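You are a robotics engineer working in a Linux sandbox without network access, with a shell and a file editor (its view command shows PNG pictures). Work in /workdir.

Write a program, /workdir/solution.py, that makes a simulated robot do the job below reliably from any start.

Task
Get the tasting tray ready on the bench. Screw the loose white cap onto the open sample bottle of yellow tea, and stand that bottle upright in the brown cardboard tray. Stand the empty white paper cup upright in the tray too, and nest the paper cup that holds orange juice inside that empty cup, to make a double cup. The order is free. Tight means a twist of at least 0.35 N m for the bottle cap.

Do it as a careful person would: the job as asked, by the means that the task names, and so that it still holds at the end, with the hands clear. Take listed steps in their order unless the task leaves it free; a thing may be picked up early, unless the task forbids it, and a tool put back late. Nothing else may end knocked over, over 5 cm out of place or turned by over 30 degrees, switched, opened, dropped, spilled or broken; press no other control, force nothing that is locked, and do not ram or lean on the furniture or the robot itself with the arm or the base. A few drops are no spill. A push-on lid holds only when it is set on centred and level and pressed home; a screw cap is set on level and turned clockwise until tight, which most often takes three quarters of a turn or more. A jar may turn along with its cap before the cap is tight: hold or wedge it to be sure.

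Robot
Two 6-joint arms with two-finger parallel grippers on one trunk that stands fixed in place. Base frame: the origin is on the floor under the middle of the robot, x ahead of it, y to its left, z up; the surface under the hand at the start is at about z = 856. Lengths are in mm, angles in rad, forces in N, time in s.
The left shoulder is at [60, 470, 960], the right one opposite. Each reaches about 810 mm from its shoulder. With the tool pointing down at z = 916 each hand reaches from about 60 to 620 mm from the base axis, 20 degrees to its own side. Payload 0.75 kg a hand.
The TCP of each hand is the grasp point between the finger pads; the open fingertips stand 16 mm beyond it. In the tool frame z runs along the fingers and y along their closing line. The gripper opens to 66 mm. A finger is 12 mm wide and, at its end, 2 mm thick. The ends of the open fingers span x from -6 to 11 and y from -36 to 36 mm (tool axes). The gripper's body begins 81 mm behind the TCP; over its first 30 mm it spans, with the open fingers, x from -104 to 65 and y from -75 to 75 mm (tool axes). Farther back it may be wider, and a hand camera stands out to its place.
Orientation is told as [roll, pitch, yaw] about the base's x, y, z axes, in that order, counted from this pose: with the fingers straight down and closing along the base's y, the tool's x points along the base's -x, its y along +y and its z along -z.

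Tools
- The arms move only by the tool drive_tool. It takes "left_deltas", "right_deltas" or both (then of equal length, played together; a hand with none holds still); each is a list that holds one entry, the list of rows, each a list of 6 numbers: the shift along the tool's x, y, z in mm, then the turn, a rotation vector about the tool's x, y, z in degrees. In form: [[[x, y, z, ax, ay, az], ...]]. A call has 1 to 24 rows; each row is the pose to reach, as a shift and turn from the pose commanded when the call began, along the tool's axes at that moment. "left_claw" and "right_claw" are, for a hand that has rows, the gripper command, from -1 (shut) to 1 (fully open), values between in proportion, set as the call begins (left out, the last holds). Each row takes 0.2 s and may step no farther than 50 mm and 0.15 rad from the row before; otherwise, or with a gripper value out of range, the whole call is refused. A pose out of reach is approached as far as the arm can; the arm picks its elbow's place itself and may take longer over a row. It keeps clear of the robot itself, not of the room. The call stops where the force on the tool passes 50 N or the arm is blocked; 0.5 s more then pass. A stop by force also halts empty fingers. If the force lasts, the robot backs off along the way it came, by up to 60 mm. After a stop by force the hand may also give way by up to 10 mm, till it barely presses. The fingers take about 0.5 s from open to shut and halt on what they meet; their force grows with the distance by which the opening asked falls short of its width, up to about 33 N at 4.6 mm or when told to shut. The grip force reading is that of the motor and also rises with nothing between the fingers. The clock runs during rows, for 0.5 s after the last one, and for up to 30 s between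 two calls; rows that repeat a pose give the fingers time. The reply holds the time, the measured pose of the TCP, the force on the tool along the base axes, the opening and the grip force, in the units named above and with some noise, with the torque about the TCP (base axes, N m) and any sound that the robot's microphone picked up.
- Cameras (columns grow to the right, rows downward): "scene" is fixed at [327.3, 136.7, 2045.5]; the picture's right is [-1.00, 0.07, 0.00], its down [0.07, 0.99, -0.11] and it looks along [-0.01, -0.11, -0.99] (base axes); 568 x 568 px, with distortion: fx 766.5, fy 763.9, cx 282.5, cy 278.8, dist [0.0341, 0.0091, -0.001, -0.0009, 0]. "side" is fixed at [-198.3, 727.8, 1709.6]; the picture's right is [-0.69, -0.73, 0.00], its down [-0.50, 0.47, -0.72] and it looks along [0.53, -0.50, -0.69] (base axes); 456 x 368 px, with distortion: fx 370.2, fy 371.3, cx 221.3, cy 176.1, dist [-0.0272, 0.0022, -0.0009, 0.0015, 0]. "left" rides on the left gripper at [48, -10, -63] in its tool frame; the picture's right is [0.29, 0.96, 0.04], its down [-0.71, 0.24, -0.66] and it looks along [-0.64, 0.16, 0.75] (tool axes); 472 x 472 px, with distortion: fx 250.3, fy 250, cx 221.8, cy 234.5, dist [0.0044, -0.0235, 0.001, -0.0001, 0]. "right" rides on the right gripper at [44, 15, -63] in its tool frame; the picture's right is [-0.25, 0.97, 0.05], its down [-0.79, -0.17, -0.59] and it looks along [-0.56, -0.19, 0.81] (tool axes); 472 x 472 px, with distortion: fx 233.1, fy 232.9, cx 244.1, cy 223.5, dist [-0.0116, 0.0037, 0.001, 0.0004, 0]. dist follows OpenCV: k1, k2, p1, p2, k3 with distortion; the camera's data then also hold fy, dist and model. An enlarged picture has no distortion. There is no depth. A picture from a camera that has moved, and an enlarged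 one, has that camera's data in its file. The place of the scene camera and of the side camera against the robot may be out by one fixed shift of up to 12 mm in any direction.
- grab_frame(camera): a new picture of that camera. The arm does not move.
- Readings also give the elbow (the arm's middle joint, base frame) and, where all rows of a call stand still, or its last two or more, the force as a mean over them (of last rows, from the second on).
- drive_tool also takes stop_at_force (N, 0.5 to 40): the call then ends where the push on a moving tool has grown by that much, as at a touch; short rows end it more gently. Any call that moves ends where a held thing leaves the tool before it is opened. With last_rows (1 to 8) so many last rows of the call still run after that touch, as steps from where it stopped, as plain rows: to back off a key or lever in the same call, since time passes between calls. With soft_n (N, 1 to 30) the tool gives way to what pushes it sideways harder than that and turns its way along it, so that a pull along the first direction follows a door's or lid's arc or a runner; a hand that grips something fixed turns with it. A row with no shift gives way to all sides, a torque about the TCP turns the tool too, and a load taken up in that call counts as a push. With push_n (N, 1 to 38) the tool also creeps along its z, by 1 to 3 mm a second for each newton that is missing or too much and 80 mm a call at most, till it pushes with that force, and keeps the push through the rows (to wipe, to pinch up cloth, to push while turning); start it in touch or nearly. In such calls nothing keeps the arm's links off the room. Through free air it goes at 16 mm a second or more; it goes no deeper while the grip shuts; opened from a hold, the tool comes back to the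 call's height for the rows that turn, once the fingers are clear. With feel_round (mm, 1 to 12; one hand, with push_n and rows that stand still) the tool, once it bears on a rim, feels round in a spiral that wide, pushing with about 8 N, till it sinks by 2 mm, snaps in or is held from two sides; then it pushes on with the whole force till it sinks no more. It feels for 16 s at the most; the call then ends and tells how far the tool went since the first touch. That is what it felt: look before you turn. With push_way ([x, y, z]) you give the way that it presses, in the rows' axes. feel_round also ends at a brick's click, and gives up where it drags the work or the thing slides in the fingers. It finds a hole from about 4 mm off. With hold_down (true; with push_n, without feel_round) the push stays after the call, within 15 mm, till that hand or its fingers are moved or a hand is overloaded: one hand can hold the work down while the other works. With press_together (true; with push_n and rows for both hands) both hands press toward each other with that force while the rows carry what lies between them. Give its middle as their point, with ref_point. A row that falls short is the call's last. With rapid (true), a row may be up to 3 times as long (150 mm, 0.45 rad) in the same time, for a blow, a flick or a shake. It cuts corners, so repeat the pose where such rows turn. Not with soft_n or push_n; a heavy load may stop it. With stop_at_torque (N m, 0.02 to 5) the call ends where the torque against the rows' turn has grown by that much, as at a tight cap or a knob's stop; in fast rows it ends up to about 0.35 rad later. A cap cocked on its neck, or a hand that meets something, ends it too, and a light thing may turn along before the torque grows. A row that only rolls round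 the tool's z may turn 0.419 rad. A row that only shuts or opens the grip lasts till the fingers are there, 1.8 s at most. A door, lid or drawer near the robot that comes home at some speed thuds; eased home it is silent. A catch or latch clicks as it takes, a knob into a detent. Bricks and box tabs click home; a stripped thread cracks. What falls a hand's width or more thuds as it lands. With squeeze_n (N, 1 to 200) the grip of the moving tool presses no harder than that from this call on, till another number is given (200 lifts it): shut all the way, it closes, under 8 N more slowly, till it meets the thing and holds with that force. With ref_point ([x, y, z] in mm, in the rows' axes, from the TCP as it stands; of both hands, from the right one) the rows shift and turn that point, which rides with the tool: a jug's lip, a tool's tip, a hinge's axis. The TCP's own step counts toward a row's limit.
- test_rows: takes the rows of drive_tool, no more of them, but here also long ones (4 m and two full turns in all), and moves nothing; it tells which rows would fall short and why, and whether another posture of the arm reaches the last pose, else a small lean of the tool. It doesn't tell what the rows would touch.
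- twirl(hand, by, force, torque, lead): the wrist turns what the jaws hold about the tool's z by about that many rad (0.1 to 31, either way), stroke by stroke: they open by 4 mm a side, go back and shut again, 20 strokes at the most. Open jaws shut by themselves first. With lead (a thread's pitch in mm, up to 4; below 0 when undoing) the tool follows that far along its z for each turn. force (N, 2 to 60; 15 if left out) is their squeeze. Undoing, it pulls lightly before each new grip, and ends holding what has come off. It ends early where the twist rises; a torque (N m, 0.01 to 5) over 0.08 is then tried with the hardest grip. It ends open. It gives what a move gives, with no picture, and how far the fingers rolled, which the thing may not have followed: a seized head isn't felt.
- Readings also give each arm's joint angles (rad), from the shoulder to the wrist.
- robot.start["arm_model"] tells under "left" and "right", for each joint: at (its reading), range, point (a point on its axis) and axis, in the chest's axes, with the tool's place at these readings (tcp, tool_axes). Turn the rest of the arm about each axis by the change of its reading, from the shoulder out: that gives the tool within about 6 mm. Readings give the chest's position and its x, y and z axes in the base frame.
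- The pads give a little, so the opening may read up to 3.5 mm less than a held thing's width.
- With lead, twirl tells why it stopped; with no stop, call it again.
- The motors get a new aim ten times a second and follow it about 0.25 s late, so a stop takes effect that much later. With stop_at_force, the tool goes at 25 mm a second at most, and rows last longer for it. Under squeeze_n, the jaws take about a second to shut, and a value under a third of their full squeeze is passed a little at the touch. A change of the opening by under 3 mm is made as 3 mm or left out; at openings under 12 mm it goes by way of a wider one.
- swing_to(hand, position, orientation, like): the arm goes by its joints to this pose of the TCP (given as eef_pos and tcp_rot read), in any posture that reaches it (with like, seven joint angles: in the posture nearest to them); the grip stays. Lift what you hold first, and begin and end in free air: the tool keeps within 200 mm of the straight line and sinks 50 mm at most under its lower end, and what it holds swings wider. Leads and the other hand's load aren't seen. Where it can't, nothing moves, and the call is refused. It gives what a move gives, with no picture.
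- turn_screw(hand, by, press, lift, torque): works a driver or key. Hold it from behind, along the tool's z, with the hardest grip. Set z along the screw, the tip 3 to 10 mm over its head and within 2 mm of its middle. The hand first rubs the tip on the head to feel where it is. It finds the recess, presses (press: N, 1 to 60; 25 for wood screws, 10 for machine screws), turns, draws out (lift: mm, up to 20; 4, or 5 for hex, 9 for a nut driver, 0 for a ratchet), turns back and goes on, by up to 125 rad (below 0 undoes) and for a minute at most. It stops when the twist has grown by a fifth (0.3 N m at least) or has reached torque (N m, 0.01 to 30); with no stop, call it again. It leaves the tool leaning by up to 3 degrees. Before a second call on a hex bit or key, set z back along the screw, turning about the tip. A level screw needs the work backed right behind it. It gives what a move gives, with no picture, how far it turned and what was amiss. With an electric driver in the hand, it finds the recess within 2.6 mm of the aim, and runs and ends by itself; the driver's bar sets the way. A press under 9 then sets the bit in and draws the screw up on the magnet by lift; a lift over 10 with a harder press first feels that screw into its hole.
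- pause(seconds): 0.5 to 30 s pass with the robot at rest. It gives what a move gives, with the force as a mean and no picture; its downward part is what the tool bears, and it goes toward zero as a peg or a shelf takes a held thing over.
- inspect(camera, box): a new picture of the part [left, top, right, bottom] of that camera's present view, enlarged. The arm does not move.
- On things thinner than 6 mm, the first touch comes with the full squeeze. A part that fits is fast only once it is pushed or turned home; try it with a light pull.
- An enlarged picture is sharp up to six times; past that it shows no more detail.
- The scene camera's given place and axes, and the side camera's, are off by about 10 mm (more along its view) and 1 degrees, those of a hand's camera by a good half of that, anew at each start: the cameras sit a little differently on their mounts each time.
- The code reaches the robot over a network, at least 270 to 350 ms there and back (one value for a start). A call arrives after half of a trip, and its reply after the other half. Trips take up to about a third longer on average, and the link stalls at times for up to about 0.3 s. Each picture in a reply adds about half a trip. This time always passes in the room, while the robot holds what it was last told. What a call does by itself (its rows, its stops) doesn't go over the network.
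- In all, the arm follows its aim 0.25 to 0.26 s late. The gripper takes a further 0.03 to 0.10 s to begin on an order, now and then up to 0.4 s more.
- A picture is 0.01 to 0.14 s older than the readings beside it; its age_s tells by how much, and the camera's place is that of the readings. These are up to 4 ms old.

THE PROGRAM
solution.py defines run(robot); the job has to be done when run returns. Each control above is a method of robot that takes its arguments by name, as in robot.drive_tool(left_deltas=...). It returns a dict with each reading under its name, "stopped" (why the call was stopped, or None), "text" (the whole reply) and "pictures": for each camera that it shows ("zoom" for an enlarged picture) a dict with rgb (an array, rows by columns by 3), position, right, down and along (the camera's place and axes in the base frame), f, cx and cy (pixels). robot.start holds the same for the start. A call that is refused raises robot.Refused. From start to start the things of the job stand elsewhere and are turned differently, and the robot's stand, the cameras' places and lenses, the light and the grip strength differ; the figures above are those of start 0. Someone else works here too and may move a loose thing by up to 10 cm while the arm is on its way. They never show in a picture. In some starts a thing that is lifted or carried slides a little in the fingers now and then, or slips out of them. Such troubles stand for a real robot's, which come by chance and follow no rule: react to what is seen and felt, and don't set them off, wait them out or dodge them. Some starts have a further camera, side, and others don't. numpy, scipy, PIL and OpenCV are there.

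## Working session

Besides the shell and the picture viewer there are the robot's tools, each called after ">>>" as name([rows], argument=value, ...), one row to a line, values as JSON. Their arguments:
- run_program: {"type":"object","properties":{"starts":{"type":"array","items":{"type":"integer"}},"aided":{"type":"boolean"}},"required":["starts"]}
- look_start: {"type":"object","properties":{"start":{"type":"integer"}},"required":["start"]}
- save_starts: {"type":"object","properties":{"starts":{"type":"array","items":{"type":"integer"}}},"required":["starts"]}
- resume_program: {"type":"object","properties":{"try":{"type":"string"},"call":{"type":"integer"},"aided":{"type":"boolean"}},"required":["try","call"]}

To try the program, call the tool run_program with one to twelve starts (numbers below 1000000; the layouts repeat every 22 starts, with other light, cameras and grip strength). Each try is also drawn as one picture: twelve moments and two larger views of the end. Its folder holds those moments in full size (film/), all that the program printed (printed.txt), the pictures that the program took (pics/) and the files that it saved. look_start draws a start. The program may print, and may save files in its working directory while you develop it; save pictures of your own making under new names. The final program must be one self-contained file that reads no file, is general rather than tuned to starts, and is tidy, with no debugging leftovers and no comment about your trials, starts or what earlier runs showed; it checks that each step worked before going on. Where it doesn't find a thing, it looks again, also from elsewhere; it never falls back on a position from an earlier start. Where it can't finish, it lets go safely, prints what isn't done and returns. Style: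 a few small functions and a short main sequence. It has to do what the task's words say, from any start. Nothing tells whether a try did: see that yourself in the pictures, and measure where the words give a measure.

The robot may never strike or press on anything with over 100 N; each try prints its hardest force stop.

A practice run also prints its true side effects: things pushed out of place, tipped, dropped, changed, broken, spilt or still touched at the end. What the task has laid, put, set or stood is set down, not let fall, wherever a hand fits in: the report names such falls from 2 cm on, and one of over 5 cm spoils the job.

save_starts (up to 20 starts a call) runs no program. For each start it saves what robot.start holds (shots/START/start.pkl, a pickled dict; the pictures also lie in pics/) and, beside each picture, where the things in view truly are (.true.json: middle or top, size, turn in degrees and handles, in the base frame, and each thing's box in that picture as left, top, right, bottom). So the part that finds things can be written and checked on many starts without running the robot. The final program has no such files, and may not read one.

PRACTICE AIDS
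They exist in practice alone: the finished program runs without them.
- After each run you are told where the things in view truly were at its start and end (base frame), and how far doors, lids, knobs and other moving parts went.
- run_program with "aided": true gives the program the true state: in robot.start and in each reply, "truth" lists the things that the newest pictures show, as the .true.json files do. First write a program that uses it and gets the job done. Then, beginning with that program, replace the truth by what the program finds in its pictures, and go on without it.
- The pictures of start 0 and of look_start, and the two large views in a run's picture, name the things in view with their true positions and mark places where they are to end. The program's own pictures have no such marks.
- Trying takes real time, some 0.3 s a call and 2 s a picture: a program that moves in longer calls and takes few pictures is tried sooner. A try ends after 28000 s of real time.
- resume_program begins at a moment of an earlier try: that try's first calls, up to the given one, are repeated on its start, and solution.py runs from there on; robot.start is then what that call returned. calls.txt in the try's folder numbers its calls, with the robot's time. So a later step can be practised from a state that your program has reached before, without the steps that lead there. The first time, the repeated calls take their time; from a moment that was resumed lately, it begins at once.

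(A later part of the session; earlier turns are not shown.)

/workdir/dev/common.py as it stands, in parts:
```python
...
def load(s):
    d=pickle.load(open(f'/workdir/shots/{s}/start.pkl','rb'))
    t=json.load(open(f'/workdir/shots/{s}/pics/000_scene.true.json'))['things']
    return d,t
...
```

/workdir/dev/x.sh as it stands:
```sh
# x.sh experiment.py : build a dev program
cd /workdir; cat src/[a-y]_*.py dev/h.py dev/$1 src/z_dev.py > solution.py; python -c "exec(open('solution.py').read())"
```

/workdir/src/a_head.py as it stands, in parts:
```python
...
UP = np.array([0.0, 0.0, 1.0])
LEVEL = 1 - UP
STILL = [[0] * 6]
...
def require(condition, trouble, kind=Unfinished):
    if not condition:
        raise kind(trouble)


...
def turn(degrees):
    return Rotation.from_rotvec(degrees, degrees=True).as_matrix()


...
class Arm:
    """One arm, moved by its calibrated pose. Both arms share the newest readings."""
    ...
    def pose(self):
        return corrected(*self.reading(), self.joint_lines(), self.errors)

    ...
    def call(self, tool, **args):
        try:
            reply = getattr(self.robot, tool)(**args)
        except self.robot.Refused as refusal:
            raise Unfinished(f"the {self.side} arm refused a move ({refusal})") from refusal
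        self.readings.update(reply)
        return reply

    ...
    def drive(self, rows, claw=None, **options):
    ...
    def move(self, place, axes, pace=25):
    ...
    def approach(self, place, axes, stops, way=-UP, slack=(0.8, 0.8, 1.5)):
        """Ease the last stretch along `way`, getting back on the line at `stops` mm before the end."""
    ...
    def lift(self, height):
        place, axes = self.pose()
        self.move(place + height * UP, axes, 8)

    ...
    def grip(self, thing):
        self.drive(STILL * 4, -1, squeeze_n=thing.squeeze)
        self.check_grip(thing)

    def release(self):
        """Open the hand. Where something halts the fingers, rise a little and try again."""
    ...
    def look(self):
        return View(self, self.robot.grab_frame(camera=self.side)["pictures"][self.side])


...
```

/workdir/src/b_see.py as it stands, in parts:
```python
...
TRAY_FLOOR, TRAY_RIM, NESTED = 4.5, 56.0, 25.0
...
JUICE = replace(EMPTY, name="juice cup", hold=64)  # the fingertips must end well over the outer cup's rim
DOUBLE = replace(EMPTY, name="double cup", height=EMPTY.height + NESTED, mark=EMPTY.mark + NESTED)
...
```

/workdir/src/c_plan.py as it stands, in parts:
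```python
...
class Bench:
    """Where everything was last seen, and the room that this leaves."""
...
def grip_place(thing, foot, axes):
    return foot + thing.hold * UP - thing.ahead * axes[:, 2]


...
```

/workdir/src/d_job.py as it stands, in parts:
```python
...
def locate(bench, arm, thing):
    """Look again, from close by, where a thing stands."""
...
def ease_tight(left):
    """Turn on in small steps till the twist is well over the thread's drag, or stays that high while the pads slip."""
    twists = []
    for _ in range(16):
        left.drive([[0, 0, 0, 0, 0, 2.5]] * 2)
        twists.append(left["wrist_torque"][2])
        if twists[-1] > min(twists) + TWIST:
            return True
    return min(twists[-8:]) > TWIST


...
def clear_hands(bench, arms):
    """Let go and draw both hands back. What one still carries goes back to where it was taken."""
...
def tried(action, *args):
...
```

```bash
cd /workdir; cat > dev/t60.py <<'E'
import sys,pickle,glob,os,numpy as np
rows=[]
cache='/workdir/dev/rel.pkl'
done=pickle.load(open(cache,'rb')) if os.path.exists(cache) else {}
for run in sys.argv[1:]:
  for d in sorted(glob.glob(f'/workdir/runs/{int(run):03d}_start*')):
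    if d not in done:
        if not os.path.exists(d+'/log.pkl'): continue
        L=pickle.load(open(d+'/log.pkl','rb')); p=0; R=[]
        def C(r): return sorted([y for y in r['truth'] if y['name']=='paper tasting cup'],key=lambda y:y['centre'][2])
        for i,(n,k,r) in enumerate(L):
            if n=='pause' and k['seconds']>5: p+=1; w=r['right_grip_width']
            if p and k.get('right_claw')==1:
                a=C([x for m,_,x in L[:i] if m=='grab_frame'][-1]); b=[C(x) for m,_,x in L[i:i+6] if m=='grab_frame']
                if b and len(b[0])==2 and len(a)==2:
                    b=b[0]; spin=abs((b[0]['yaw']-a[0]['yaw']+180)%360-180)
                    R.append(dict(d=d[-12:],i=i,gap=a[1]['centre'][2]-a[0]['centre'][2],ti=a[1]['tilt'],to=a[0]['tilt'],off=np.hypot(*(np.array(a[1]['centre'])-a[0]['centre'])[:2]),w=w,spin=spin,ta=b[0]['tilt'],mv=np.hypot(*(np.array(b[0]['centre'])-a[0]['centre'])[:2]),gap2=b[1]['centre'][2]-b[0]['centre'][2]))
                p=0
        done[d]=R
    rows+=done[d]
pickle.dump(done,open(cache,'wb'))
ev=lambda r:r['ta']>1 or r['spin']>12
print(len(rows),sum(map(ev,rows)))
for key in ('to','ti','gap'):
    print(key,{v:f"{sum(ev(r) for r in rows if r[key]==v)}/{sum(r[key]==v for r in rows)}" for v in sorted({int(r[key]) for r in rows})})
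for r in rows:
    if ev(r): print(r['d'],r['i'],'gap',r['gap'],'ti',r['ti'],'to',r['to'],'off %.0f'%r['off'],'w',r['w'],'-> spin',r['spin'],'t',r['ta'],'mv %.0f'%r['mv'],'gap',r['gap2'])
E
python dev/t60.py 49 50 51 54 57 58
```

```text
379 25
to {0: '9/235', 1: '2/71', 2: '5/31', 3: '5/20', 4: '2/9', 5: '2/9', 6: '0/2', 8: '0/2'}
ti {0: '11/213', 1: '5/130', 2: '6/22', 3: '2/7', 4: '0/4', 5: '0/1', 7: '0/1', 11: '1/1'}
gap {0: '3/3', 1: '2/3', 2: '2/16', 3: '5/52', 4: '0/71', 5: '0/10', 20: '0/1', 21: '0/3', 22: '0/6', 23: '1/16', 24: '2/17', 25: '2/25', 26: '1/26', 27: '3/51', 28: '1/58', 29: '2/17', 30: '0/2', 31: '0/1', 93: '1/1'}
049_start103 294 gap 24.0 ti 2 to 2 off 1 w 46.4 -> spin 146.0 t 82 mv 4 gap 3.0
/049_start38 149 gap 24.0 ti 2 to 2 off 0 w 46.4 -> spin 180.0 t 82 mv 326 gap 1.0
/049_start87 163 gap 25.0 ti 1 to 2 off 1 w 51.0 -> spin 144.0 t 83 mv 26 gap 3.0
050_start103 209 gap 0.0 ti 2 to 0 off 115 w 45.8 -> spin 169.0 t 0 mv 115 gap 4.0
050_start103 363 gap 0.0 ti 2 to 0 off 108 w 46.5 -> spin 172.0 t 0 mv 106 gap 4.0
050_start103 764 gap 2.0 ti 0 to 3 off 103 w 42.9 -> spin 108.0 t 0 mv 13 gap 4.0
050_start104 261 gap 1.0 ti 0 to 4 off 261 w 50.3 -> spin 28.0 t 0 mv 6 gap 4.0
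050_start104 322 gap 0.0 ti 2 to 0 off 262 w 53.2 -> spin 139.0 t 0 mv 260 gap 4.0
050_start104 460 gap 3.0 ti 0 to 5 off 258 w 49.8 -> spin 149.0 t 0 mv 4 gap 4.0
/050_start38 95 gap 3.0 ti 0 to 5 off 254 w 51.4 -> spin 13.0 t 0 mv 2 gap 4.0
/050_start38 148 gap 1.0 ti 0 to 3 off 256 w 47.9 -> spin 81.0 t 0 mv 2 gap 4.0
/050_start38 200 gap 3.0 ti 0 to 3 off 257 w 48.3 -> spin 16.0 t 0 mv 1 gap 4.0
/050_start38 334 gap 2.0 ti 0 to 3 off 256 w 47.7 -> spin 71.0 t 0 mv 6 gap 4.0
/050_start38 388 gap 3.0 ti 0 to 4 off 253 w 48.3 -> spin 95.0 t 0 mv 4 gap 4.0
/050_start38 445 gap 23.0 ti 1 to 1 off 0 w 52.1 -> spin 132.0 t 7 mv 22 gap 24.0
/050_start41 682 gap 25.0 ti 1 to 0 off 1 w 48.1 -> spin 175.0 t 5 mv 28 gap 25.0
/050_start87 306 gap 93.0 ti 11 to 0 off 186 w 51.4 -> spin 44.0 t 0 mv 174 gap 4.0
054_start126 300 gap 3.0 ti 0 to 3 off 253 w 48.3 -> spin 27.0 t 0 mv 2 gap 4.0
054_start126 390 gap 27.0 ti 1 to 1 off 1 w 48.6 -> spin 35.0 t 0 mv 6 gap 24.0
054_start127 413 gap 26.0 ti 3 to 2 off 2 w 48.0 -> spin 9.0 t 13 mv 18 gap 24.0
054_start129 551 gap 29.0 ti 0 to 0 off 1 w 47.7 -> spin 13.0 t 0 mv 5 gap 24.0
054_start129 607 gap 27.0 ti 1 to 0 off 2 w 47.7 -> spin 18.0 t 0 mv 17 gap 25.0
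054_start130 425 gap 29.0 ti 3 to 0 off 1 w 49.3 -> spin 32.0 t 0 mv 17 gap 24.0
054_start130 483 gap 27.0 ti 2 to 0 off 1 w 49.4 -> spin 19.0 t 0 mv 7 gap 25.0
058_start141 215 gap 28.0 ti 0 to 2 off 1 w 49.8 -> spin 18.0 t 7 mv 34 gap 26.0
```

```bash
cd /workdir; cat dev/e18.py; echo ------; cat dev/e24.py; echo -----; cat dev/h.py; grep -l "squeeze_n" dev/e*.py | xargs grep -n "squeeze_n" | cut -c1-200 | tail -30
```

```text
def cups(arm):
    arm.look(); T=arm.robot.log[-1][2]['truth']; return sorted([x for x in T if x['name']=='paper tasting cup'],key=lambda x:x['centre'][2])
def run(robot):
    readings, bench = dict(robot.start), Bench()
    left,right=arms=[Arm(robot, side, readings) for side in ("left", "right")]
    rng=np.random.default_rng(int(abs(robot.start['right_eef_pos'][0]*1000+robot.start['left_eef_pos'][1]*10)))
    for _ in range(3):
        if tried(look_around,bench,arms,0) and tried(double_cups,bench,left,right): break
        clear_hands(bench,arms)
    out=[]
    def moving(a,b): return np.linalg.norm(np.subtract(b[-1]['centre'],a[-1]['centre'])[:2])>2.5 or abs((b[0]['yaw']-a[0]['yaw']+180)%360-180)>5 or b[0]['tilt']>1
    try:
      b=cups(right); off=bench.feet[DOUBLE]-np.r_[b[-1]['centre'][:2],0]; R=right.pose()[1]
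      for cycle in range(20):
        require(b[-1]['tilt']<15 and len(b)==2,'TIP')
        bench.feet[DOUBLE]=off+np.r_[b[-1]['centre'][:2],0]; foot=locate(bench,right,DOUBLE)
        right.approach(grip_place(JUICE,foot+NESTED*UP,R),R,(22,8))
        right.grip(JUICE); base=right.pose()[0]; right.lift(30); right.load=JUICE
        c=cups(right)
        if c[0]['centre'][2]>b[0]['centre'][2]+8: stuck=True; shift=np.zeros(3)
        else: stuck=False; shift=np.subtract(c[0]['centre'],b[0]['centre'])*LEVEL
        dz=rng.choice([1,4,7]); tl=rng.choice([0,2,4]); ang=rng.uniform(0,6.28); style=rng.integers(2); xy=np.r_[rng.normal(0,1.2,2),0]
        if stuck: dz,tl,xy=1,0,0*xy
        A=turn(tl*np.array([np.cos(ang),np.sin(ang),0]))@R; n0=len(robot.log)
        right.approach(base+shift+xy+dz*UP,A,(14,6),slack=(1.5,1.5,1))
        right.call('pause',seconds=10)
        sig=[(r['right_grip_width'],r['right_grip_force']) for n,k,r in robot.log[n0:]]
        s0=cups(right)
        if style:
            for w in np.arange(right['grip_width']+4,63,3.2): right.drive(STILL*6,w/33-1)
        right.release(); s1=cups(right) if style else None
        right.move(base+55*UP,R,8); s2=cups(right); right.call('pause',seconds=2); b=cups(right)
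        hop=moving(s2,b)
        out.append(dict(dz=dz,tl=tl,ang=ang,style=style,xy=xy,stuck=stuck,sig=sig,s0=s0,s1=s1,s2=s2,s3=b,hop=hop,n=n0)); _pk.dump(out,open('cycles.pkl','wb'))
        if hop: right.call('pause',seconds=20); b=cups(right); out[-1]['end']=b; _pk.dump(out,open('cycles.pkl','wb'))
    except Unfinished as e: print(e)
    print(len(out),'cycles',sum(o['hop'] for o in out),'hops')
------
def cups(arm):
    arm.look(); T=arm.robot.log[-1][2]['truth']; return sorted([x for x in T if x['name']=='paper tasting cup'],key=lambda x:x['centre'][2])
def run(robot):
    readings, bench = dict(robot.start), Bench()
    left,right=arms=[Arm(robot, side, readings) for side in ("left", "right")]
    home={}
    nest0=nest
    def nest1(bench,arm): home.setdefault('j',bench.feet[JUICE]); nest0(bench,arm); home['R']=arm.pose()[1]
    globals()['nest']=nest1
    work(bench,arms)
    print('job',[bool(done(bench)) for _,done,_ in STEPS],'calls',len(robot.log))
    try:
      for cycle in range(6):
        note('CYCLE'); foot=bench.feet.pop(DOUBLE); bench.feet[JUICE]=home['j']; bench.feet[EMPTY]=foot
        take,R=plan_carry(bench, right, JUICE, foot + NESTED * UP, 75, EMPTY); del bench.feet[EMPTY],bench.feet[JUICE]; bench.feet[DOUBLE]=foot
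        travel(bench,right,above(JUICE,foot+NESTED*UP,R),R)
        foot=locate(bench,right,DOUBLE); b=cups(right)
        aim=grip_place(JUICE,foot+NESTED*UP,R)
        right.approach(aim,R,(22,8))
        right.grip(JUICE); right.sag=(aim-right.pose()[0])[2]; right.lift(25); right.load=JUICE
        c=cups(right)
        if c[0]['centre'][2]>b[0]['centre'][2]+8:
            print('STUCK'); lower(right,foot+NESTED*UP,R); break
        right.lift(45); del bench.feet[DOUBLE]; bench.feet[EMPTY]=foot
        put(bench,right,home['j'],take); nest(bench,right)
    except (Unfinished,KeyError) as e: print('cycle',cycle,e)
-----
def mv(arm, place, axes, pace=20):
    r = arm.move(place, axes, pace)
    here, now = arm.pose()
    note('err', here - place, Rotation.from_matrix(now @ axes.T).as_rotvec(degrees=True))
    return r
def tr(robot, cam='scene'):
    t = robot.grab_frame(camera=cam)['truth']
    for x in t:
        if x['name'] in ('tea sample bottle', 'paper tasting cup') or (x['name'] == 'bottle cap' and x['centre'][1] < 420 and x['centre'][0] < 600): note(x['name'], *[f'{k}={v}' for k, v in x.items() if k not in ('box', 'name', 'size')])
    return t
STILL = [[0] * 6]
def begin(robot):
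    readings = dict(robot.start)
    left, right = arms = [Arm(robot, s, readings) for s in ("left", "right")]
    views = survey(arms); calibrate(arms, views); np.save('err.npy', [a.errors for a in arms])
    cap, s = best_circle(views[::2], CAP, np.r_[WORK_MIDDLE, ROUGH_BENCH + CAP.height], WORK_REACH, 2, (-8, 0, 8))
    cap, s = best_circle(views[::2], CAP, cap, 8, .5, np.arange(-7, 8)); bench = cap[2] - CAP.height
    ring, s = best_circle(views[::2], BOTTLE, np.r_[WORK_MIDDLE, bench + BOTTLE.height], WORK_REACH, 1.25)
    ring, s = best_circle(views[::2], BOTTLE, ring, 4, .5, np.arange(-3, 4))
    note(cap, ring, bench)
    return left, right, views, cap, ring, bench
def again(robot, run):
    import pickle
    L = pickle.load(open(f'/workdir/runs/{run}/log.pkl', 'rb')); robot.start = {**L[0][2], **robot.start}
    readings = dict(robot.start); readings.update(robot.pause(seconds=.5))
    arms = [Arm(robot, s, readings) for s in ("left", "right")]
    for a, e in zip(arms, np.load(f'/workdir/runs/{run}/err.npy')): a.errors = e
    np.save('err.npy', [a.errors for a in arms]); robot.log[0] = ('start', {}, robot.start)
    return arms
def bench_at(run, n):
    import pickle
    B = pickle.load(open(f'/workdir/runs/{run}/bench.pkl', 'rb')); d = dict(B[max(k for k in B if k <= n)])
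    names = {t.name: t for t in globals().values() if isinstance(t, Thing)}
    bench = Bench(); feet = d.pop('feet'); bench.__dict__.update(d); bench.feet.update({names[k]: v for k, v in feet.items()})
    return bench
def which(robot, pattern):
    import pickle, glob
    for d in sorted(glob.glob(f'/workdir/runs/{pattern}')):
        for line in open(d + '/trace.txt'):
            w = line.split()
            if len(w) > 2 and w[1] == str(robot.start['time']):
                r = pickle.load(open(d + '/log.pkl', 'rb'))[int(w[0])][2]
                if np.allclose(r['left_eef_pos'] + r['right_eef_pos'], list(robot.start['left_eef_pos']) + list(robot.start['right_eef_pos']), atol=3):
                    run = d.split('/')[-1]; return again(robot, run), bench_at(run, int(w[0]) + 1 - 0)
dev/e14.py:25:        right.drive(STILL*6,-1,squeeze_n={'w':6,'b':5.5,'l':1.5}[kind]); w=right['grip_width']; right.look()
dev/e15.py:11:        right.drive(STILL*6,-1,squeeze_n=sq); w=right['grip_width']
dev/e15.py:13:        if then: right.drive(STILL*6,-1,squeeze_n=then)
dev/e16.py:9:        right.drive(STILL*4,-1,squeeze_n=5.5); right.move(p+up*UP,R,4); right.nudge(p+up*UP,R,(1,1,1))
dev/e20.py:26:            left.drive(STILL*3,-1,squeeze_n=200)
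dev/e20.py:52:                for q in (4,): left.drive(STILL*2,-1,squeeze_n=q)
dev/e20.py:53:                left.release(); left.roll(-100); left.move(on_rim-11*UP,left.pose()[1],4); left.drive(STILL*4,-1,squeeze_n=200)
dev/e23.py:4:        left.drive(STILL*20,-1,squeeze_n=sq); print(left['grip_width'],left['grip_force'])
dev/e23.py:5:    left.release(); left.drive(STILL*4,-1,squeeze_n=26); print(left['grip_width'],left['grip_force']); left.release()
dev/e6.py:30:    left.drive(STILL, -1, squeeze_n=15)
dev/e7.py:8:    left.drive(STILL, -1, squeeze_n=15); tr(robot, 'left')
dev/e7.py:13:    left.drive(STILL, -1, squeeze_n=15); tr(robot, 'left')
```

```bash
cd /workdir; cat > dev/e25.py <<'E'
def cups(arm):
    arm.look(); T=arm.robot.log[-1][2]['truth']; return sorted([x for x in T if x['name']=='paper tasting cup'],key=lambda x:x['centre'][2])
def run(robot):
    readings, bench = dict(robot.start), Bench()
    left,right=arms=[Arm(robot, side, readings) for side in ("left", "right")]
    rng=np.random.default_rng(int(abs(robot.start['right_eef_pos'][0]*1000+robot.start['left_eef_pos'][1]*10)))
    for _ in range(3):
        if tried(look_around,bench,arms,0) and tried(double_cups,bench,left,right): break
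        clear_hands(bench,arms)
    out=[]
    def moving(a,b): return np.linalg.norm(np.subtract(b[-1]['centre'],a[-1]['centre'])[:2])>2.5 or abs((b[0]['yaw']-a[0]['yaw']+180)%360-180)>5 or b[0]['tilt']>1
    try:
      b=cups(right); off=bench.feet[DOUBLE]-np.r_[b[-1]['centre'][:2],0]; R=right.pose()[1]
      for cycle in range(20):
        require(b[-1]['tilt']<15 and len(b)==2,'TIP')
        bench.feet[DOUBLE]=off+np.r_[b[-1]['centre'][:2],0]; foot=locate(bench,right,DOUBLE)
        right.approach(grip_place(JUICE,foot+NESTED*UP,R),R,(22,8))
        right.grip(JUICE); base=right.pose()[0]; right.lift(20); right.load=JUICE
        c=cups(right)
        if c[0]['centre'][2]>b[0]['centre'][2]+8: stuck=True; shift=np.zeros(3)
        else: stuck=False; shift=np.subtract(c[0]['centre'],b[0]['centre'])*LEVEL
        dz=rng.choice([4,7,7]); tl=rng.choice([0,2]); ang=rng.uniform(0,6.28); style=int(cycle<10 or cycle%5==0); xy=np.r_[rng.normal(0,1.2,2),0]
        if stuck: dz,tl,xy=1,0,0*xy
        A=turn(tl*np.array([np.cos(ang),np.sin(ang),0]))@R; n0=len(robot.log)
        right.approach(base+shift+xy+dz*UP,A,(8,),slack=(1.5,1.5,1))
        right.call('pause',seconds=6)
        s0=cups(right); s1=None; sig=[(right['grip_width'],right['grip_force'])]
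        if style:
            right.drive(STILL*10,-1,squeeze_n=1); sig.append((right['grip_width'],right['grip_force']))
            right.call('pause',seconds=6); sig.append((right['grip_width'],right['grip_force'])); s1=cups(right)
        right.release()
        right.move(base+55*UP,R,8); s2=cups(right); right.call('pause',seconds=2); b=cups(right)
        hop=moving(s2,b)
        out.append(dict(dz=dz,tl=tl,ang=ang,style=style,xy=xy,stuck=stuck,sig=sig,s0=s0,s1=s1,s2=s2,s3=b,hop=hop,n=n0)); _pk.dump(out,open('cycles.pkl','wb'))
        if hop: right.call('pause',seconds=20); b=cups(right); out[-1]['end']=b; _pk.dump(out,open('cycles.pkl','wb'))
    except Unfinished as e: print(e)
    print(len(out),'cycles',sum(o['hop'] for o in out),'hops')
E
sh dev/x.sh e25.py
```

```text
(no output)
```

>>> run_program(starts=[38,41,87,103,129,130,141,127], aided=true)

```text
start 38: the program ran to its end; ended at 397 s after 203 calls; force stops 0; side effects: cup tipped; cup tipped; spilled 20 ml or g; something was spilt; picture: runs/059_start38/film.png
truly, at the start (base frame, mm): tea sample bottle middle [481.0, 246.0, 940.0], turned 25.0 degrees; delivery tray top [524.0, 44.0, 871.0], turned 3.0 degrees; paper tasting cup middle [431.0, -138.0, 900.0], turned 176.0 degrees; paper tasting cup middle [404.0, -234.0, 900.0], turned -23.0 degrees; bottle cap middle [391.0, 232.0, 875.0], turned -34.0 degrees; cardboard delivery tray middle [524.0, 44.0, 895.0], turned 3.0 degrees; stationery drawer middle [435.0, 144.0, 740.0], slid to 0.0 (shut 0.0, open 330.0); spares drawer middle [481.0, -247.0, 740.0], slid to 0.0 (shut 0.0, open 330.0)
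truly, at the end (base frame, mm): tea sample bottle middle [481.0, 246.0, 940.0], turned 25.0 degrees; delivery tray top [504.0, 44.0, 871.0], turned 0.0 degrees; paper tasting cup middle [497.0, 48.0, 895.0], turned 15.0 degrees; paper tasting cup middle [487.0, 70.0, 898.0], turned -178.0 degrees; cardboard delivery tray middle [504.0, 44.0, 895.0], turned 0.0 degrees; bottle cap middle [391.0, 232.0, 875.0], turned -34.0 degrees; delivery card middle [660.0, -136.0, 867.0], turned -88.0 degrees; stationery drawer middle [435.0, 144.0, 740.0], slid to 0.0 (shut 0.0, open 330.0); kitchen scale tare button middle [808.0, -36.0, 886.0], slid to -0.0 (shut 0.0, open 2.0); spares drawer middle [481.0, -247.0, 740.0], slid to 0.0 (shut 0.0, open 330.0); tag drawer middle [390.0, 535.0, 740.0], slid to 0.0 (shut 0.0, open 330.0); sponge middle [669.0, -350.0, 883.0]
truly, parts that move: stationery drawer slides from 0 (shut) to 330 (open) mm: 0 at the start, 0 to 0 on the way, 0 at the end; spares drawer slides from 0 (shut) to 330 (open) mm: 0 at the start, 0 to 0 on the way, 0 at the end; tag drawer slides from 0 (shut) to 330 (open) mm: 0 at the start, 0 to 0 on the way, 0 at the end; kitchen scale tare button slides from 0 (shut) to 2 (open) mm: -0 at the start, -0 to -0 on the way, -0 at the end; power button slides from 0 (shut) to 3 (open) mm: -0 at the start, -0 to -0 on the way, -0 at the end; print button slides from 0 (shut) to 3 (open) mm: -0 at the start, -0 to -0 on the way, -0 at the end
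TIP
5 cycles 1 hops

start 41: the program ran to its end; ended at 260 s after 128 calls; force stops 0; side effects: cup tipped; cup tipped; picture: runs/059_start41/film.png
truly, at the start (base frame, mm): tea sample bottle middle [498.0, 171.0, 942.0], turned -78.0 degrees; delivery tray top [448.0, -122.0, 873.0], turned -13.0 degrees; paper tasting cup middle [416.0, -241.0, 902.0], turned -99.0 degrees; paper tasting cup middle [327.0, -366.0, 902.0], turned 50.0 degrees; cardboard delivery tray middle [448.0, -122.0, 898.0], turned -13.0 degrees; bottle cap middle [414.0, 34.0, 877.0], turned -82.0 degrees; bottle cap middle [720.0, 589.0, 1066.0], turned -81.0 degrees; bottle cap middle [690.0, 492.0, 1061.0], turned -106.0 degrees; peach tea bottle middle [720.0, 589.0, 970.0], turned -81.0 degrees; orange juice bottle middle [690.0, 492.0, 967.0], turned -106.0 degrees; delivery card middle [605.0, -301.0, 869.0], turned -77.0 degrees; stationery drawer middle [411.0, 8.0, 742.0], slid to 0.0 (shut 0.0, open 330.0); spares drawer middle [371.0, -383.0, 742.0], slid to 0.0 (shut 0.0, open 330.0); bottle cap middle [719.0, 388.0, 1066.0], turned -96.0 degrees
truly, at the end (base frame, mm): tea sample bottle middle [498.0, 171.0, 942.0], turned -78.0 degrees; delivery tray top [434.0, -154.0, 873.0], turned -16.0 degrees; paper tasting cup middle [446.0, -193.0, 897.0], turned -49.0 degrees; paper tasting cup middle [465.0, -177.0, 900.0], turned 134.0 degrees; cardboard delivery tray middle [434.0, -154.0, 898.0], turned -16.0 degrees; bottle cap middle [414.0, 34.0, 877.0], turned -82.0 degrees; delivery card middle [605.0, -301.0, 869.0], turned -77.0 degrees; kitchen scale tare button middle [733.0, -223.0, 887.0], slid to -0.0 (shut 0.0, open 2.0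); stationery drawer middle [411.0, 8.0, 742.0], slid to 0.0 (shut 0.0, open 330.0); spares drawer middle [371.0, -383.0, 742.0], slid to 0.0 (shut 0.0, open 330.0); sponge middle [564.0, -518.0, 885.0]; kitchen scale middle [835.0, -228.0, 877.0], turned -125.0 degrees; tag drawer middle [451.0, 399.0, 742.0], slid to 0.0 (shut 0.0, open 330.0)
truly, parts that move: stationery drawer slides from 0 (shut) to 330 (open) mm: 0 at the start, 0 to 0 on the way, 0 at the end; spares drawer slides from 0 (shut) to 330 (open) mm: 0 at the start, 0 to 0 on the way, 0 at the end; tag drawer slides from 0 (shut) to 330 (open) mm: 0 at the start, 0 to 0 on the way, 0 at the end; kitchen scale tare button slides from 0 (shut) to 2 (open) mm: -0 at the start, -0 to -0 on the way, -0 at the end; power button slides from 0 (shut) to 3 (open) mm: -0 at the start, -0 to -0 on the way, -0 at the end; print button slides from 0 (shut) to 3 (open) mm: -0 at the start, -0 to -0 on the way, -0 at the end
TIP
2 cycles 1 hops

start 87: the program ran to its end; ended at 482 s after 256 calls; force stops 0; side effects: cup tipped; cup tipped; spilled 13 ml or g; something was spilt; picture: runs/059_start87/film.png
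truly, at the start (base frame, mm): tea sample bottle middle [535.0, 302.0, 930.0], turned 136.0 degrees; delivery tray top [455.0, 90.0, 861.0], turned -1.0 degrees; paper tasting cup middle [379.0, -209.0, 890.0], turned 162.0 degrees; paper tasting cup middle [469.0, -111.0, 890.0], turned -98.0 degrees; bottle cap middle [587.0, 699.0, 1049.0], turned -98.0 degrees; bottle cap middle [603.0, 800.0, 1054.0], turned -73.0 degrees; cardboard delivery tray middle [455.0, 90.0, 884.0], turned -1.0 degrees; orange juice bottle middle [587.0, 699.0, 956.0], turned -98.0 degrees; peach tea bottle middle [603.0, 800.0, 958.0], turned -73.0 degrees; bottle cap middle [631.0, 601.0, 1054.0], turned -88.0 degrees; oolong tea bottle middle [631.0, 601.0, 958.0], turned -88.0 degrees; delivery card middle [614.0, -73.0, 857.0], turned -78.0 degrees; tag drawer middle [364.0, 573.0, 731.0], slid to 0.0 (shut 0.0, open 330.0); spares drawer middle [398.0, -213.0, 731.0], slid to 0.0 (shut 0.0, open 330.0); bottle cap middle [338.0, 297.0, 865.0], turned -48.0 degrees; kitchen scale tare button middle [652.0, 30.0, 876.0], slid to -0.0 (shut 0.0, open 2.0)
truly, at the end (base frame, mm): tea sample bottle middle [535.0, 302.0, 930.0], turned 136.0 degrees; delivery tray top [433.0, 90.0, 861.0], turned -4.0 degrees; paper tasting cup middle [412.0, 129.0, 885.0], turned 63.0 degrees; paper tasting cup middle [434.0, 118.0, 888.0], turned 87.0 degrees; cardboard delivery tray middle [433.0, 90.0, 884.0], turned -4.0 degrees; bottle cap middle [338.0, 297.0, 865.0], turned -48.0 degrees; kitchen scale tare button middle [652.0, 30.0, 876.0], slid to -0.0 (shut 0.0, open 2.0); delivery card middle [614.0, -73.0, 857.0], turned -78.0 degrees; stationery drawer middle [381.0, 180.0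, 731.0], slid to 0.0 (shut 0.0, open 330.0); kitchen scale middle [752.0, 7.0, 866.0], turned -136.0 degrees; spares drawer middle [398.0, -213.0, 731.0], slid to 0.0 (shut 0.0, open 330.0); bottle cap middle [829.0, 160.0, 998.0], turned -72.0 degrees; bottle cap middle [631.0, 601.0, 1054.0], turned -88.0 degrees
truly, parts that move: tag drawer slides from 0 (shut) to 330 (open) mm: 0 at the start, 0 to 0 on the way, 0 at the end; spares drawer slides from 0 (shut) to 330 (open) mm: 0 at the start, 0 to 0 on the way, 0 at the end; kitchen scale tare button slides from 0 (shut) to 2 (open) mm: -0 at the start, -0 to -0 on the way, -0 at the end; stationery drawer slides from 0 (shut) to 330 (open) mm: 0 at the start, 0 to 0 on the way, 0 at the end; print button slides from 0 (shut) to 3 (open) mm: -0 at the start, -0 to -0 on the way, -0 at the end; power button slides from 0 (shut) to 3 (open) mm: -0 at the start, -0 to -0 on the way, -0 at the end; sticker roll lid turns from 0 (shut) to 105 (open) degrees: -0 at the start, -0 to -0 on the way, -0 at the end
TIP
7 cycles 1 hops

start 103: the program ran to its end; ended at 480 s after 255 calls; force stops 0; side effects: cup tipped; cup tipped; spilled 9 ml or g; something was spilt; picture: runs/059_start103/film.png
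truly, at the start (base frame, mm): tea sample bottle middle [457.0, 242.0, 931.0], turned 174.0 degrees; delivery tray top [468.0, -20.0, 862.0], turned 10.0 degrees; paper tasting cup middle [356.0, -231.0, 891.0], turned 95.0 degrees; paper tasting cup middle [459.0, -155.0, 891.0], turned -9.0 degrees; cardboard delivery tray middle [468.0, -20.0, 885.0], turned 10.0 degrees; bottle cap middle [573.0, 620.0, 1050.0], turned -96.0 degrees; bottle cap middle [586.0, 722.0, 1055.0], turned -71.0 degrees; bottle cap middle [345.0, 177.0, 866.0], turned -130.0 degrees; orange juice bottle middle [573.0, 620.0, 957.0], turned -96.0 degrees; peach tea bottle middle [586.0, 722.0, 959.0], turned -71.0 degrees; bottle cap middle [621.0, 524.0, 1055.0], turned -86.0 degrees; delivery card middle [613.0, -188.0, 858.0], turned -81.0 degrees; oolong tea bottle middle [621.0, 524.0, 959.0], turned -86.0 degrees; stationery drawer middle [383.0, 95.0, 732.0], slid to 0.0 (shut 0.0, open 330.0); spares drawer middle [411.0, -297.0, 732.0], slid to 0.0 (shut 0.0, open 330.0)
truly, at the end (base frame, mm): tea sample bottle middle [457.0, 242.0, 931.0], turned 174.0 degrees; delivery tray top [468.0, -19.0, 862.0], turned 10.0 degrees; paper tasting cup middle [468.0, -46.0, 886.0], turned -143.0 degrees; paper tasting cup middle [451.0, -29.0, 889.0], turned 37.0 degrees; cardboard delivery tray middle [468.0, -19.0, 885.0], turned 10.0 degrees; delivery card middle [613.0, -188.0, 858.0], turned -81.0 degrees; kitchen scale tare button middle [723.0, -60.0, 877.0], slid to -0.0 (shut 0.0, open 2.0); bottle cap middle [345.0, 177.0, 866.0], turned -130.0 degrees; stationery drawer middle [383.0, 95.0, 732.0], slid to 0.0 (shut 0.0, open 330.0); kitchen scale middle [825.0, -64.0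, 867.0], turned -125.0 degrees; bottle cap middle [826.0, 188.0, 999.0], turned -84.0 degrees; bottle cap middle [877.0, 95.0, 999.0], turned -83.0 degrees; green tea bottle middle [826.0, 188.0, 931.0], turned -84.0 degrees; sponge middle [634.0, -362.0, 874.0]; power button middle [842.0, -229.0, 1009.0], slid to -0.0 (shut 0.0, open 3.0); bottle cap middle [771.0, 272.0, 999.0], turned 73.0 degrees
truly, parts that move: stationery drawer slides from 0 (shut) to 330 (open) mm: 0 at the start, 0 to 0 on the way, 0 at the end; spares drawer slides from 0 (shut) to 330 (open) mm: 0 at the start, 0 to 0 on the way, 0 at the end; tag drawer slides from 0 (shut) to 330 (open) mm: 0 at the start, 0 to 0 on the way, 0 at the end; kitchen scale tare button slides from 0 (shut) to 2 (open) mm: -0 at the start, -0 to -0 on the way, -0 at the end; power button slides from 0 (shut) to 3 (open) mm: -0 at the start, -0 to -0 on the way, -0 at the end; print button slides from 0 (shut) to 3 (open) mm: -0 at the start, -0 to -0 on the way, -0 at the end
TIP
7 cycles 1 hops

start 129: the program ran to its end; ended at 631 s after 330 calls; force stops 0; side effects: cup tipped; cup tipped; something was spilt; picture: runs/059_start129/film.png
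truly, at the start (base frame, mm): tea sample bottle middle [498.0, 171.0, 942.0], turned -78.0 degrees; delivery tray top [448.0, -122.0, 873.0], turned -13.0 degrees; paper tasting cup middle [416.0, -241.0, 902.0], turned -99.0 degrees; paper tasting cup middle [327.0, -366.0, 902.0], turned 50.0 degrees; bottle cap middle [690.0, 492.0, 1061.0], turned -106.0 degrees; cardboard delivery tray middle [448.0, -122.0, 898.0], turned -13.0 degrees; bottle cap middle [719.0, 388.0, 1066.0], turned -96.0 degrees; orange juice bottle middle [690.0, 492.0, 967.0], turned -106.0 degrees; bottle cap middle [720.0, 589.0, 1066.0], turned -81.0 degrees; oolong tea bottle middle [719.0, 388.0, 970.0], turned -96.0 degrees; delivery card middle [605.0, -301.0, 869.0], turned -77.0 degrees; peach tea bottle middle [720.0, 589.0, 970.0], turned -81.0 degrees; tag drawer middle [451.0, 399.0, 742.0], slid to 0.0 (shut 0.0, open 330.0); bottle cap middle [414.0, 34.0, 877.0], turned -82.0 degrees; spares drawer middle [371.0, -383.0, 742.0], slid to 0.0 (shut 0.0, open 330.0); sponge middle [564.0, -518.0, 885.0]
truly, at the end (base frame, mm): tea sample bottle middle [498.0, 171.0, 942.0], turned -78.0 degrees; delivery tray top [451.0, -127.0, 873.0], turned -13.0 degrees; paper tasting cup middle [452.0, -111.0, 897.0], turned 90.0 degrees; paper tasting cup middle [472.0, -99.0, 900.0], turned -97.0 degrees; cardboard delivery tray middle [451.0, -127.0, 898.0], turned -13.0 degrees; delivery card middle [605.0, -301.0, 869.0], turned -77.0 degrees; bottle cap middle [414.0, 34.0, 877.0], turned -82.0 degrees; kitchen scale tare button middle [733.0, -223.0, 887.0], slid to -0.0 (shut 0.0, open 2.0); stationery drawer middle [411.0, 8.0, 742.0], slid to 0.0 (shut 0.0, open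 330.0); spares drawer middle [371.0, -383.0, 742.0], slid to 0.0 (shut 0.0, open 330.0); sponge middle [564.0, -518.0, 885.0]; kitchen scale middle [835.0, -228.0, 877.0], turned -125.0 degrees; power button middle [807.0, -392.0, 1020.0], slid to -0.0 (shut 0.0, open 3.0); tag drawer middle [451.0, 399.0, 742.0], slid to 0.0 (shut 0.0, open 330.0); print button middle [801.0, -448.0, 1020.0], slid to -0.0 (shut 0.0, open 3.0)
truly, parts that move: tag drawer slides from 0 (shut) to 330 (open) mm: 0 at the start, 0 to 0 on the way, 0 at the end; spares drawer slides from 0 (shut) to 330 (open) mm: 0 at the start, 0 to 0 on the way, 0 at the end; kitchen scale tare button slides from 0 (shut) to 2 (open) mm: -0 at the start, -0 to -0 on the way, -0 at the end; stationery drawer slides from 0 (shut) to 330 (open) mm: 0 at the start, 0 to 0 on the way, 0 at the end; power button slides from 0 (shut) to 3 (open) mm: -0 at the start, -0 to -0 on the way, -0 at the end; print button slides from 0 (shut) to 3 (open) mm: -0 at the start, -0 to -0 on the way, -0 at the end; sticker roll lid turns from 0 (shut) to 105 (open) degrees: -0 at the start, -0 to -0 on the way, -0 at the end
TIP
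10 cycles 1 hops

start 130: the program ran to its end; ended at 449 s after 226 calls; force stops 0; side effects: cup tipped; cup tipped; picture: runs/059_start130/film.png
truly, at the start (base frame, mm): tea sample bottle middle [436.0, 256.0, 929.0], turned 17.0 degrees; delivery tray top [457.0, -11.0, 859.0], turned 8.0 degrees; paper tasting cup middle [370.0, -219.0, 889.0], turned 131.0 degrees; paper tasting cup middle [455.0, -163.0, 889.0], turned -12.0 degrees; bottle cap middle [302.0, 186.0, 864.0], turned -43.0 degrees; cardboard delivery tray middle [457.0, -11.0, 883.0], turned 8.0 degrees; stationery drawer middle [377.0, 92.0, 729.0], slid to 0.0 (shut 0.0, open 330.0); delivery card middle [578.0, -165.0, 856.0], turned -48.0 degrees
truly, at the end (base frame, mm): tea sample bottle middle [436.0, 256.0, 929.0], turned 17.0 degrees; delivery tray top [453.0, -11.0, 859.0], turned 7.0 degrees; paper tasting cup middle [397.0, 13.0, 884.0], turned 179.0 degrees; paper tasting cup middle [397.0, -12.0, 887.0], turned 5.0 degrees; cardboard delivery tray middle [453.0, -11.0, 883.0], turned 7.0 degrees; delivery card middle [578.0, -165.0, 856.0], turned -48.0 degrees; bottle cap middle [302.0, 186.0, 864.0], turned -43.0 degrees; stationery drawer middle [377.0, 92.0, 729.0], slid to 0.0 (shut 0.0, open 330.0); kitchen scale tare button middle [688.0, -144.0, 874.0], slid to -0.0 (shut 0.0, open 2.0); spares drawer middle [414.0, -300.0, 729.0], slid to 0.0 (shut 0.0, open 330.0); bottle cap middle [606.0, 525.0, 1053.0], turned -85.0 degrees; bottle cap middle [556.0, 621.0, 1048.0], turned -95.0 degrees; kitchen scale middle [777.0, -95.0, 864.0], turned -94.0 degrees; tag drawer middle [340.0, 483.0, 729.0], slid to 0.0 (shut 0.0, open 330.0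); oolong tea bottle middle [606.0, 525.0, 957.0], turned -85.0 degrees; orange juice bottle middle [556.0, 621.0, 954.0], turned -95.0 degrees
truly, parts that move: stationery drawer slides from 0 (shut) to 330 (open) mm: 0 at the start, 0 to 0 on the way, 0 at the end; spares drawer slides from 0 (shut) to 330 (open) mm: 0 at the start, 0 to 0 on the way, 0 at the end; tag drawer slides from 0 (shut) to 330 (open) mm: 0 at the start, 0 to 0 on the way, 0 at the end; kitchen scale tare button slides from 0 (shut) to 2 (open) mm: -0 at the start, -0 to -0 on the way, -0 at the end; power button slides from 0 (shut) to 3 (open) mm: -0 at the start, -0 to -0 on the way, -0 at the end; print button slides from 0 (shut) to 3 (open) mm: -0 at the start, -0 to -0 on the way, -0 at the end
TIP
6 cycles 1 hops

start 141: the program ran to its end; ended at 219 s after 111 calls; force stops 0; side effects: cup tipped; cup tipped; spilled 10 ml or g; something was spilt; picture: runs/059_start141/film.png
truly, at the start (base frame, mm): tea sample bottle middle [421.0, 242.0, 923.0], turned 73.0 degrees; delivery tray top [488.0, -48.0, 854.0], turned 5.0 degrees; paper tasting cup middle [465.0, -242.0, 883.0], turned 71.0 degrees; paper tasting cup middle [365.0, -272.0, 883.0], turned 148.0 degrees; bottle cap middle [347.0, 79.0, 858.0], turned -148.0 degrees; cardboard delivery tray middle [488.0, -48.0, 878.0], turned 5.0 degrees; delivery card middle [590.0, -222.0, 850.0], turned -85.0 degrees; stationery drawer middle [410.0, 62.0, 724.0], slid to 0.0 (shut 0.0, open 330.0); spares drawer middle [403.0, -331.0, 724.0], slid to 0.0 (shut 0.0, open 330.0)
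truly, at the end (base frame, mm): tea sample bottle middle [421.0, 242.0, 923.0], turned 73.0 degrees; delivery tray top [490.0, -50.0, 854.0], turned 5.0 degrees; paper tasting cup middle [531.0, -19.0, 890.0], turned 128.0 degrees; paper tasting cup middle [548.0, -8.0, 905.0], turned -166.0 degrees; cardboard delivery tray middle [490.0, -50.0, 878.0], turned 5.0 degrees; delivery card middle [590.0, -222.0, 850.0], turned -85.0 degrees; kitchen scale tare button middle [697.0, -204.0, 869.0], slid to -0.0 (shut 0.0, open 2.0); bottle cap middle [347.0, 79.0, 858.0], turned -148.0 degrees; kitchen scale middle [774.0, -136.0, 859.0], turned -81.0 degrees; stationery drawer middle [410.0, 62.0, 724.0], slid to 0.0 (shut 0.0, open 330.0); spares drawer middle [403.0, -331.0, 724.0], slid to 0.0 (shut 0.0, open 330.0); bottle cap middle [903.0, 22.0, 992.0], turned -153.0 degrees; empty tea bottle middle [903.0, 22.0, 923.0], turned -153.0 degrees; tag drawer middle [417.0, 455.0, 724.0], slid to 0.0 (shut 0.0, open 330.0)
truly, parts that move: stationery drawer slides from 0 (shut) to 330 (open) mm: 0 at the start, 0 to 0 on the way, 0 at the end; spares drawer slides from 0 (shut) to 330 (open) mm: 0 at the start, 0 to 0 on the way, 0 at the end; tag drawer slides from 0 (shut) to 330 (open) mm: 0 at the start, 0 to 0 on the way, 0 at the end; kitchen scale tare button slides from 0 (shut) to 2 (open) mm: -0 at the start, -0 to -0 on the way, -0 at the end; power button slides from 0 (shut) to 3 (open) mm: -0 at the start, -0 to -0 on the way, -0 at the end; print button slides from 0 (shut) to 3 (open) mm: -0 at the start, -0 to -0 on the way, -0 at the end; sticker roll lid turns from 0 (shut) to 105 (open) degrees: -0 at the start, -0 to -0 on the way, -0 at the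 end
TIP
1 cycles 1 hops

start 127: the program ran to its end; ended at 271 s after 147 calls; force stops 0; side effects: cup tipped; cup tipped; spilled 6 ml or g; something was spilt; picture: runs/059_start127/film.png
truly, at the start (base frame, mm): tea sample bottle middle [433.0, 310.0, 941.0], turned -131.0 degrees; delivery tray top [461.0, 19.0, 872.0], turned -13.0 degrees; paper tasting cup middle [373.0, -110.0, 901.0], turned -35.0 degrees; paper tasting cup middle [421.0, -179.0, 901.0], turned -118.0 degrees; bottle cap middle [334.0, 266.0, 876.0], turned -48.0 degrees; cardboard delivery tray middle [461.0, 19.0, 897.0], turned -13.0 degrees; stationery drawer middle [407.0, 158.0, 741.0], slid to 0.0 (shut 0.0, open 330.0); delivery card middle [571.0, -163.0, 868.0], turned -78.0 degrees; spares drawer middle [391.0, -235.0, 741.0], slid to 0.0 (shut 0.0, open 330.0)
truly, at the end (base frame, mm): tea sample bottle middle [433.0, 310.0, 941.0], turned -131.0 degrees; delivery tray top [461.0, 15.0, 872.0], turned -13.0 degrees; paper tasting cup middle [503.0, 13.0, 896.0], turned 100.0 degrees; paper tasting cup middle [522.0, 30.0, 899.0], turned -53.0 degrees; cardboard delivery tray middle [461.0, 15.0, 897.0], turned -13.0 degrees; delivery card middle [571.0, -163.0, 868.0], turned -78.0 degrees; bottle cap middle [334.0, 266.0, 876.0], turned -48.0 degrees; kitchen scale tare button middle [734.0, -75.0, 887.0], slid to -0.0 (shut 0.0, open 2.0); stationery drawer middle [407.0, 158.0, 741.0], slid to 0.0 (shut 0.0, open 330.0); spares drawer middle [391.0, -235.0, 741.0], slid to 0.0 (shut 0.0, open 330.0); kitchen scale middle [832.0, -47.0, 877.0], turned -107.0 degrees; sponge middle [530.0, -404.0, 884.0]; bottle cap middle [876.0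, 184.0, 1009.0], turned -89.0 degrees; green tea bottle middle [876.0, 184.0, 941.0], turned -89.0 degrees
truly, parts that move: stationery drawer slides from 0 (shut) to 330 (open) mm: 0 at the start, 0 to 0 on the way, 0 at the end; spares drawer slides from 0 (shut) to 330 (open) mm: 0 at the start, 0 to 0 on the way, 0 at the end; tag drawer slides from 0 (shut) to 330 (open) mm: 0 at the start, 0 to 0 on the way, 0 at the end; print button slides from 0 (shut) to 3 (open) mm: -0 at the start, -0 to -0 on the way, -0 at the end; kitchen scale tare button slides from 0 (shut) to 2 (open) mm: -0 at the start, -0 to -0 on the way, -0 at the end; sticker roll lid turns from 0 (shut) to 105 (open) degrees: -0 at the start, -0 to -0 on the way, -0 at the end; power button slides from 0 (shut) to 3 (open) mm: -0 at the start, -0 to -0 on the way, -0 at the end
TIP
2 cycles 1 hops
```

```bash
cd /workdir; cat > dev/t61.py <<'E'
import sys,pickle,glob,numpy as np
for d in sorted(glob.glob(f'/workdir/runs/{int(sys.argv[1]):03d}_start*')):
    C=pickle.load(open(d+'/cycles.pkl','rb'))
    def s(x,ref): return '-' if not x or len(x)<2 else f"g{x[1]['centre'][2]-x[0]['centre'][2]:.0f}t{x[1]['tilt']}/{x[0]['tilt']}y{(x[0]['yaw']-ref[0]['yaw']+180)%360-180:.0f}"
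    print(d[-8:],' | '.join(('**' if c['hop'] else '')+('S' if c['stuck'] else '')+f"{s(c['s0'],c['s0'])[:-2]}>{s(c['s1'],c['s0'])} w{c['sig'][-1][0]:.0f}" for c in C[-5:]))
E
python dev/t61.py 59
```

```text
start103 g22t2/2>g22t1/1y-1 w54 | g32t2/0>g32t2/0y0 w46 | g30t3/0>g30t3/0y0 w46 | g32t2/0>g32t2/0y0 w47 | **g28t6/3>g28t6/3y0 w46
start127 g27t1/0>g27t1/0y0 w50 | **g30t3/1>g30t3/1y0 w48
start129 g29t1/0>g29t1/0y0 w47 | g27t1/0>g27t1/0y0 w48 | g29t3/1>g29t3/1y0 w47 | g31t3/0>g31t3/0y0 w48 | **g30t1/1>g30t1/1y0 w48
start130 g33t1/0>g33t1/0y0 w49 | g28t1/0>g28t1/0y0 w49 | g30t1/0>g30t2/0y0 w49 | g30t2/0>g30t2/0y0 w49 | **g29t2/0>g29t2/0y0 w48
start141 **g31t1/0>g31t1/0y0 w50
_start38 g30t4/0>g30t4/1y0 w47 | g29t1/0>g29t1/0y0 w48 | g31t1/0>g31t1/0y0 w47 | g28t1/0>g28t1/0y0 w47 | **g29t1/0>g29t1/0y0 w48
_start41 g29t0/0>g29t0/0y0 w48 | **g26t2/1>g26t2/1y0 w49
_start87 g30t2/0>g30t2/0y0 w49 | g27t1/0>g27t1/0y0 w49 | g26t1/1>g26t1/1y0 w49 | g29t3/0>g29t3/0y0 w49 | **g32t2/0>g31t3/0y-1 w50
```

```bash
cd /workdir
python - <<'E'
s=open('dev/e25.py').read()
s=s.replace("style=int(cycle<10 or cycle%5==0)","style=rng.choice([1,2,2])")
a=s.index("        if style:"); b=s.index("        right.release()\n")
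s=s[:a]+'''        lad=[]
        if style==1:
            right.drive(STILL,60/33-1); w=right['grip_width']; right.drive(STILL*2,-1,squeeze_n=1)
            right.call('pause',seconds=6); lad.append((w,right['grip_width'],right['grip_force'],cups(right)))
        else:
            w0=rng.uniform(53,56.2)
            for w in (w0,w0+3.2):
                right.drive(STILL,w/33-1); right.call('pause',seconds=6); lad.append((w,right['grip_width'],right['grip_force'],cups(right)))
'''+s[b:]
s=s.replace("s1=s1,","s1=s1,lad=lad,").replace("range(20)","range(16)")
open('dev/e25.py','w').write(s)
E
sh dev/x.sh e25.py
cat > dev/t61.py <<'E'
import sys,pickle,glob,numpy as np
N={}
for d in sorted(glob.glob(f'/workdir/runs/{int(sys.argv[1]):03d}_start*')):
    try: C=pickle.load(open(d+'/cycles.pkl','rb'))
    except Exception: continue
    def s(x,ref): return '-' if not x or len(x)<2 else f"g{x[1]['centre'][2]-x[0]['centre'][2]:.0f}t{x[1]['tilt']}/{x[0]['tilt']}"+(f"y{y:.0f}" if abs(y:=(x[0]['yaw']-ref[0]['yaw']+180)%360-180)>2 else '')
    for c in C: N.setdefault(int(c['style']),[]).append(c['hop'])
    print(d[-8:],len(C),' | '.join(('**' if c['hop'] else '')+('S' if c['stuck'] else '')+f"{c['style']} {s(c['s0'],c['s0'])}"+''.join(f" w{w:.1f}:{s(x,c['s0'])}" for _,w,g,x in c['lad'])+(' > '+s(c['s2'],c['s0']) if c['hop'] else '') for i,c in enumerate(C) if c['hop'] or i<int(sys.argv[2])))
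print({k:(sum(v),len(v)) for k,v in N.items()})
E
```

```text
(no output)
```

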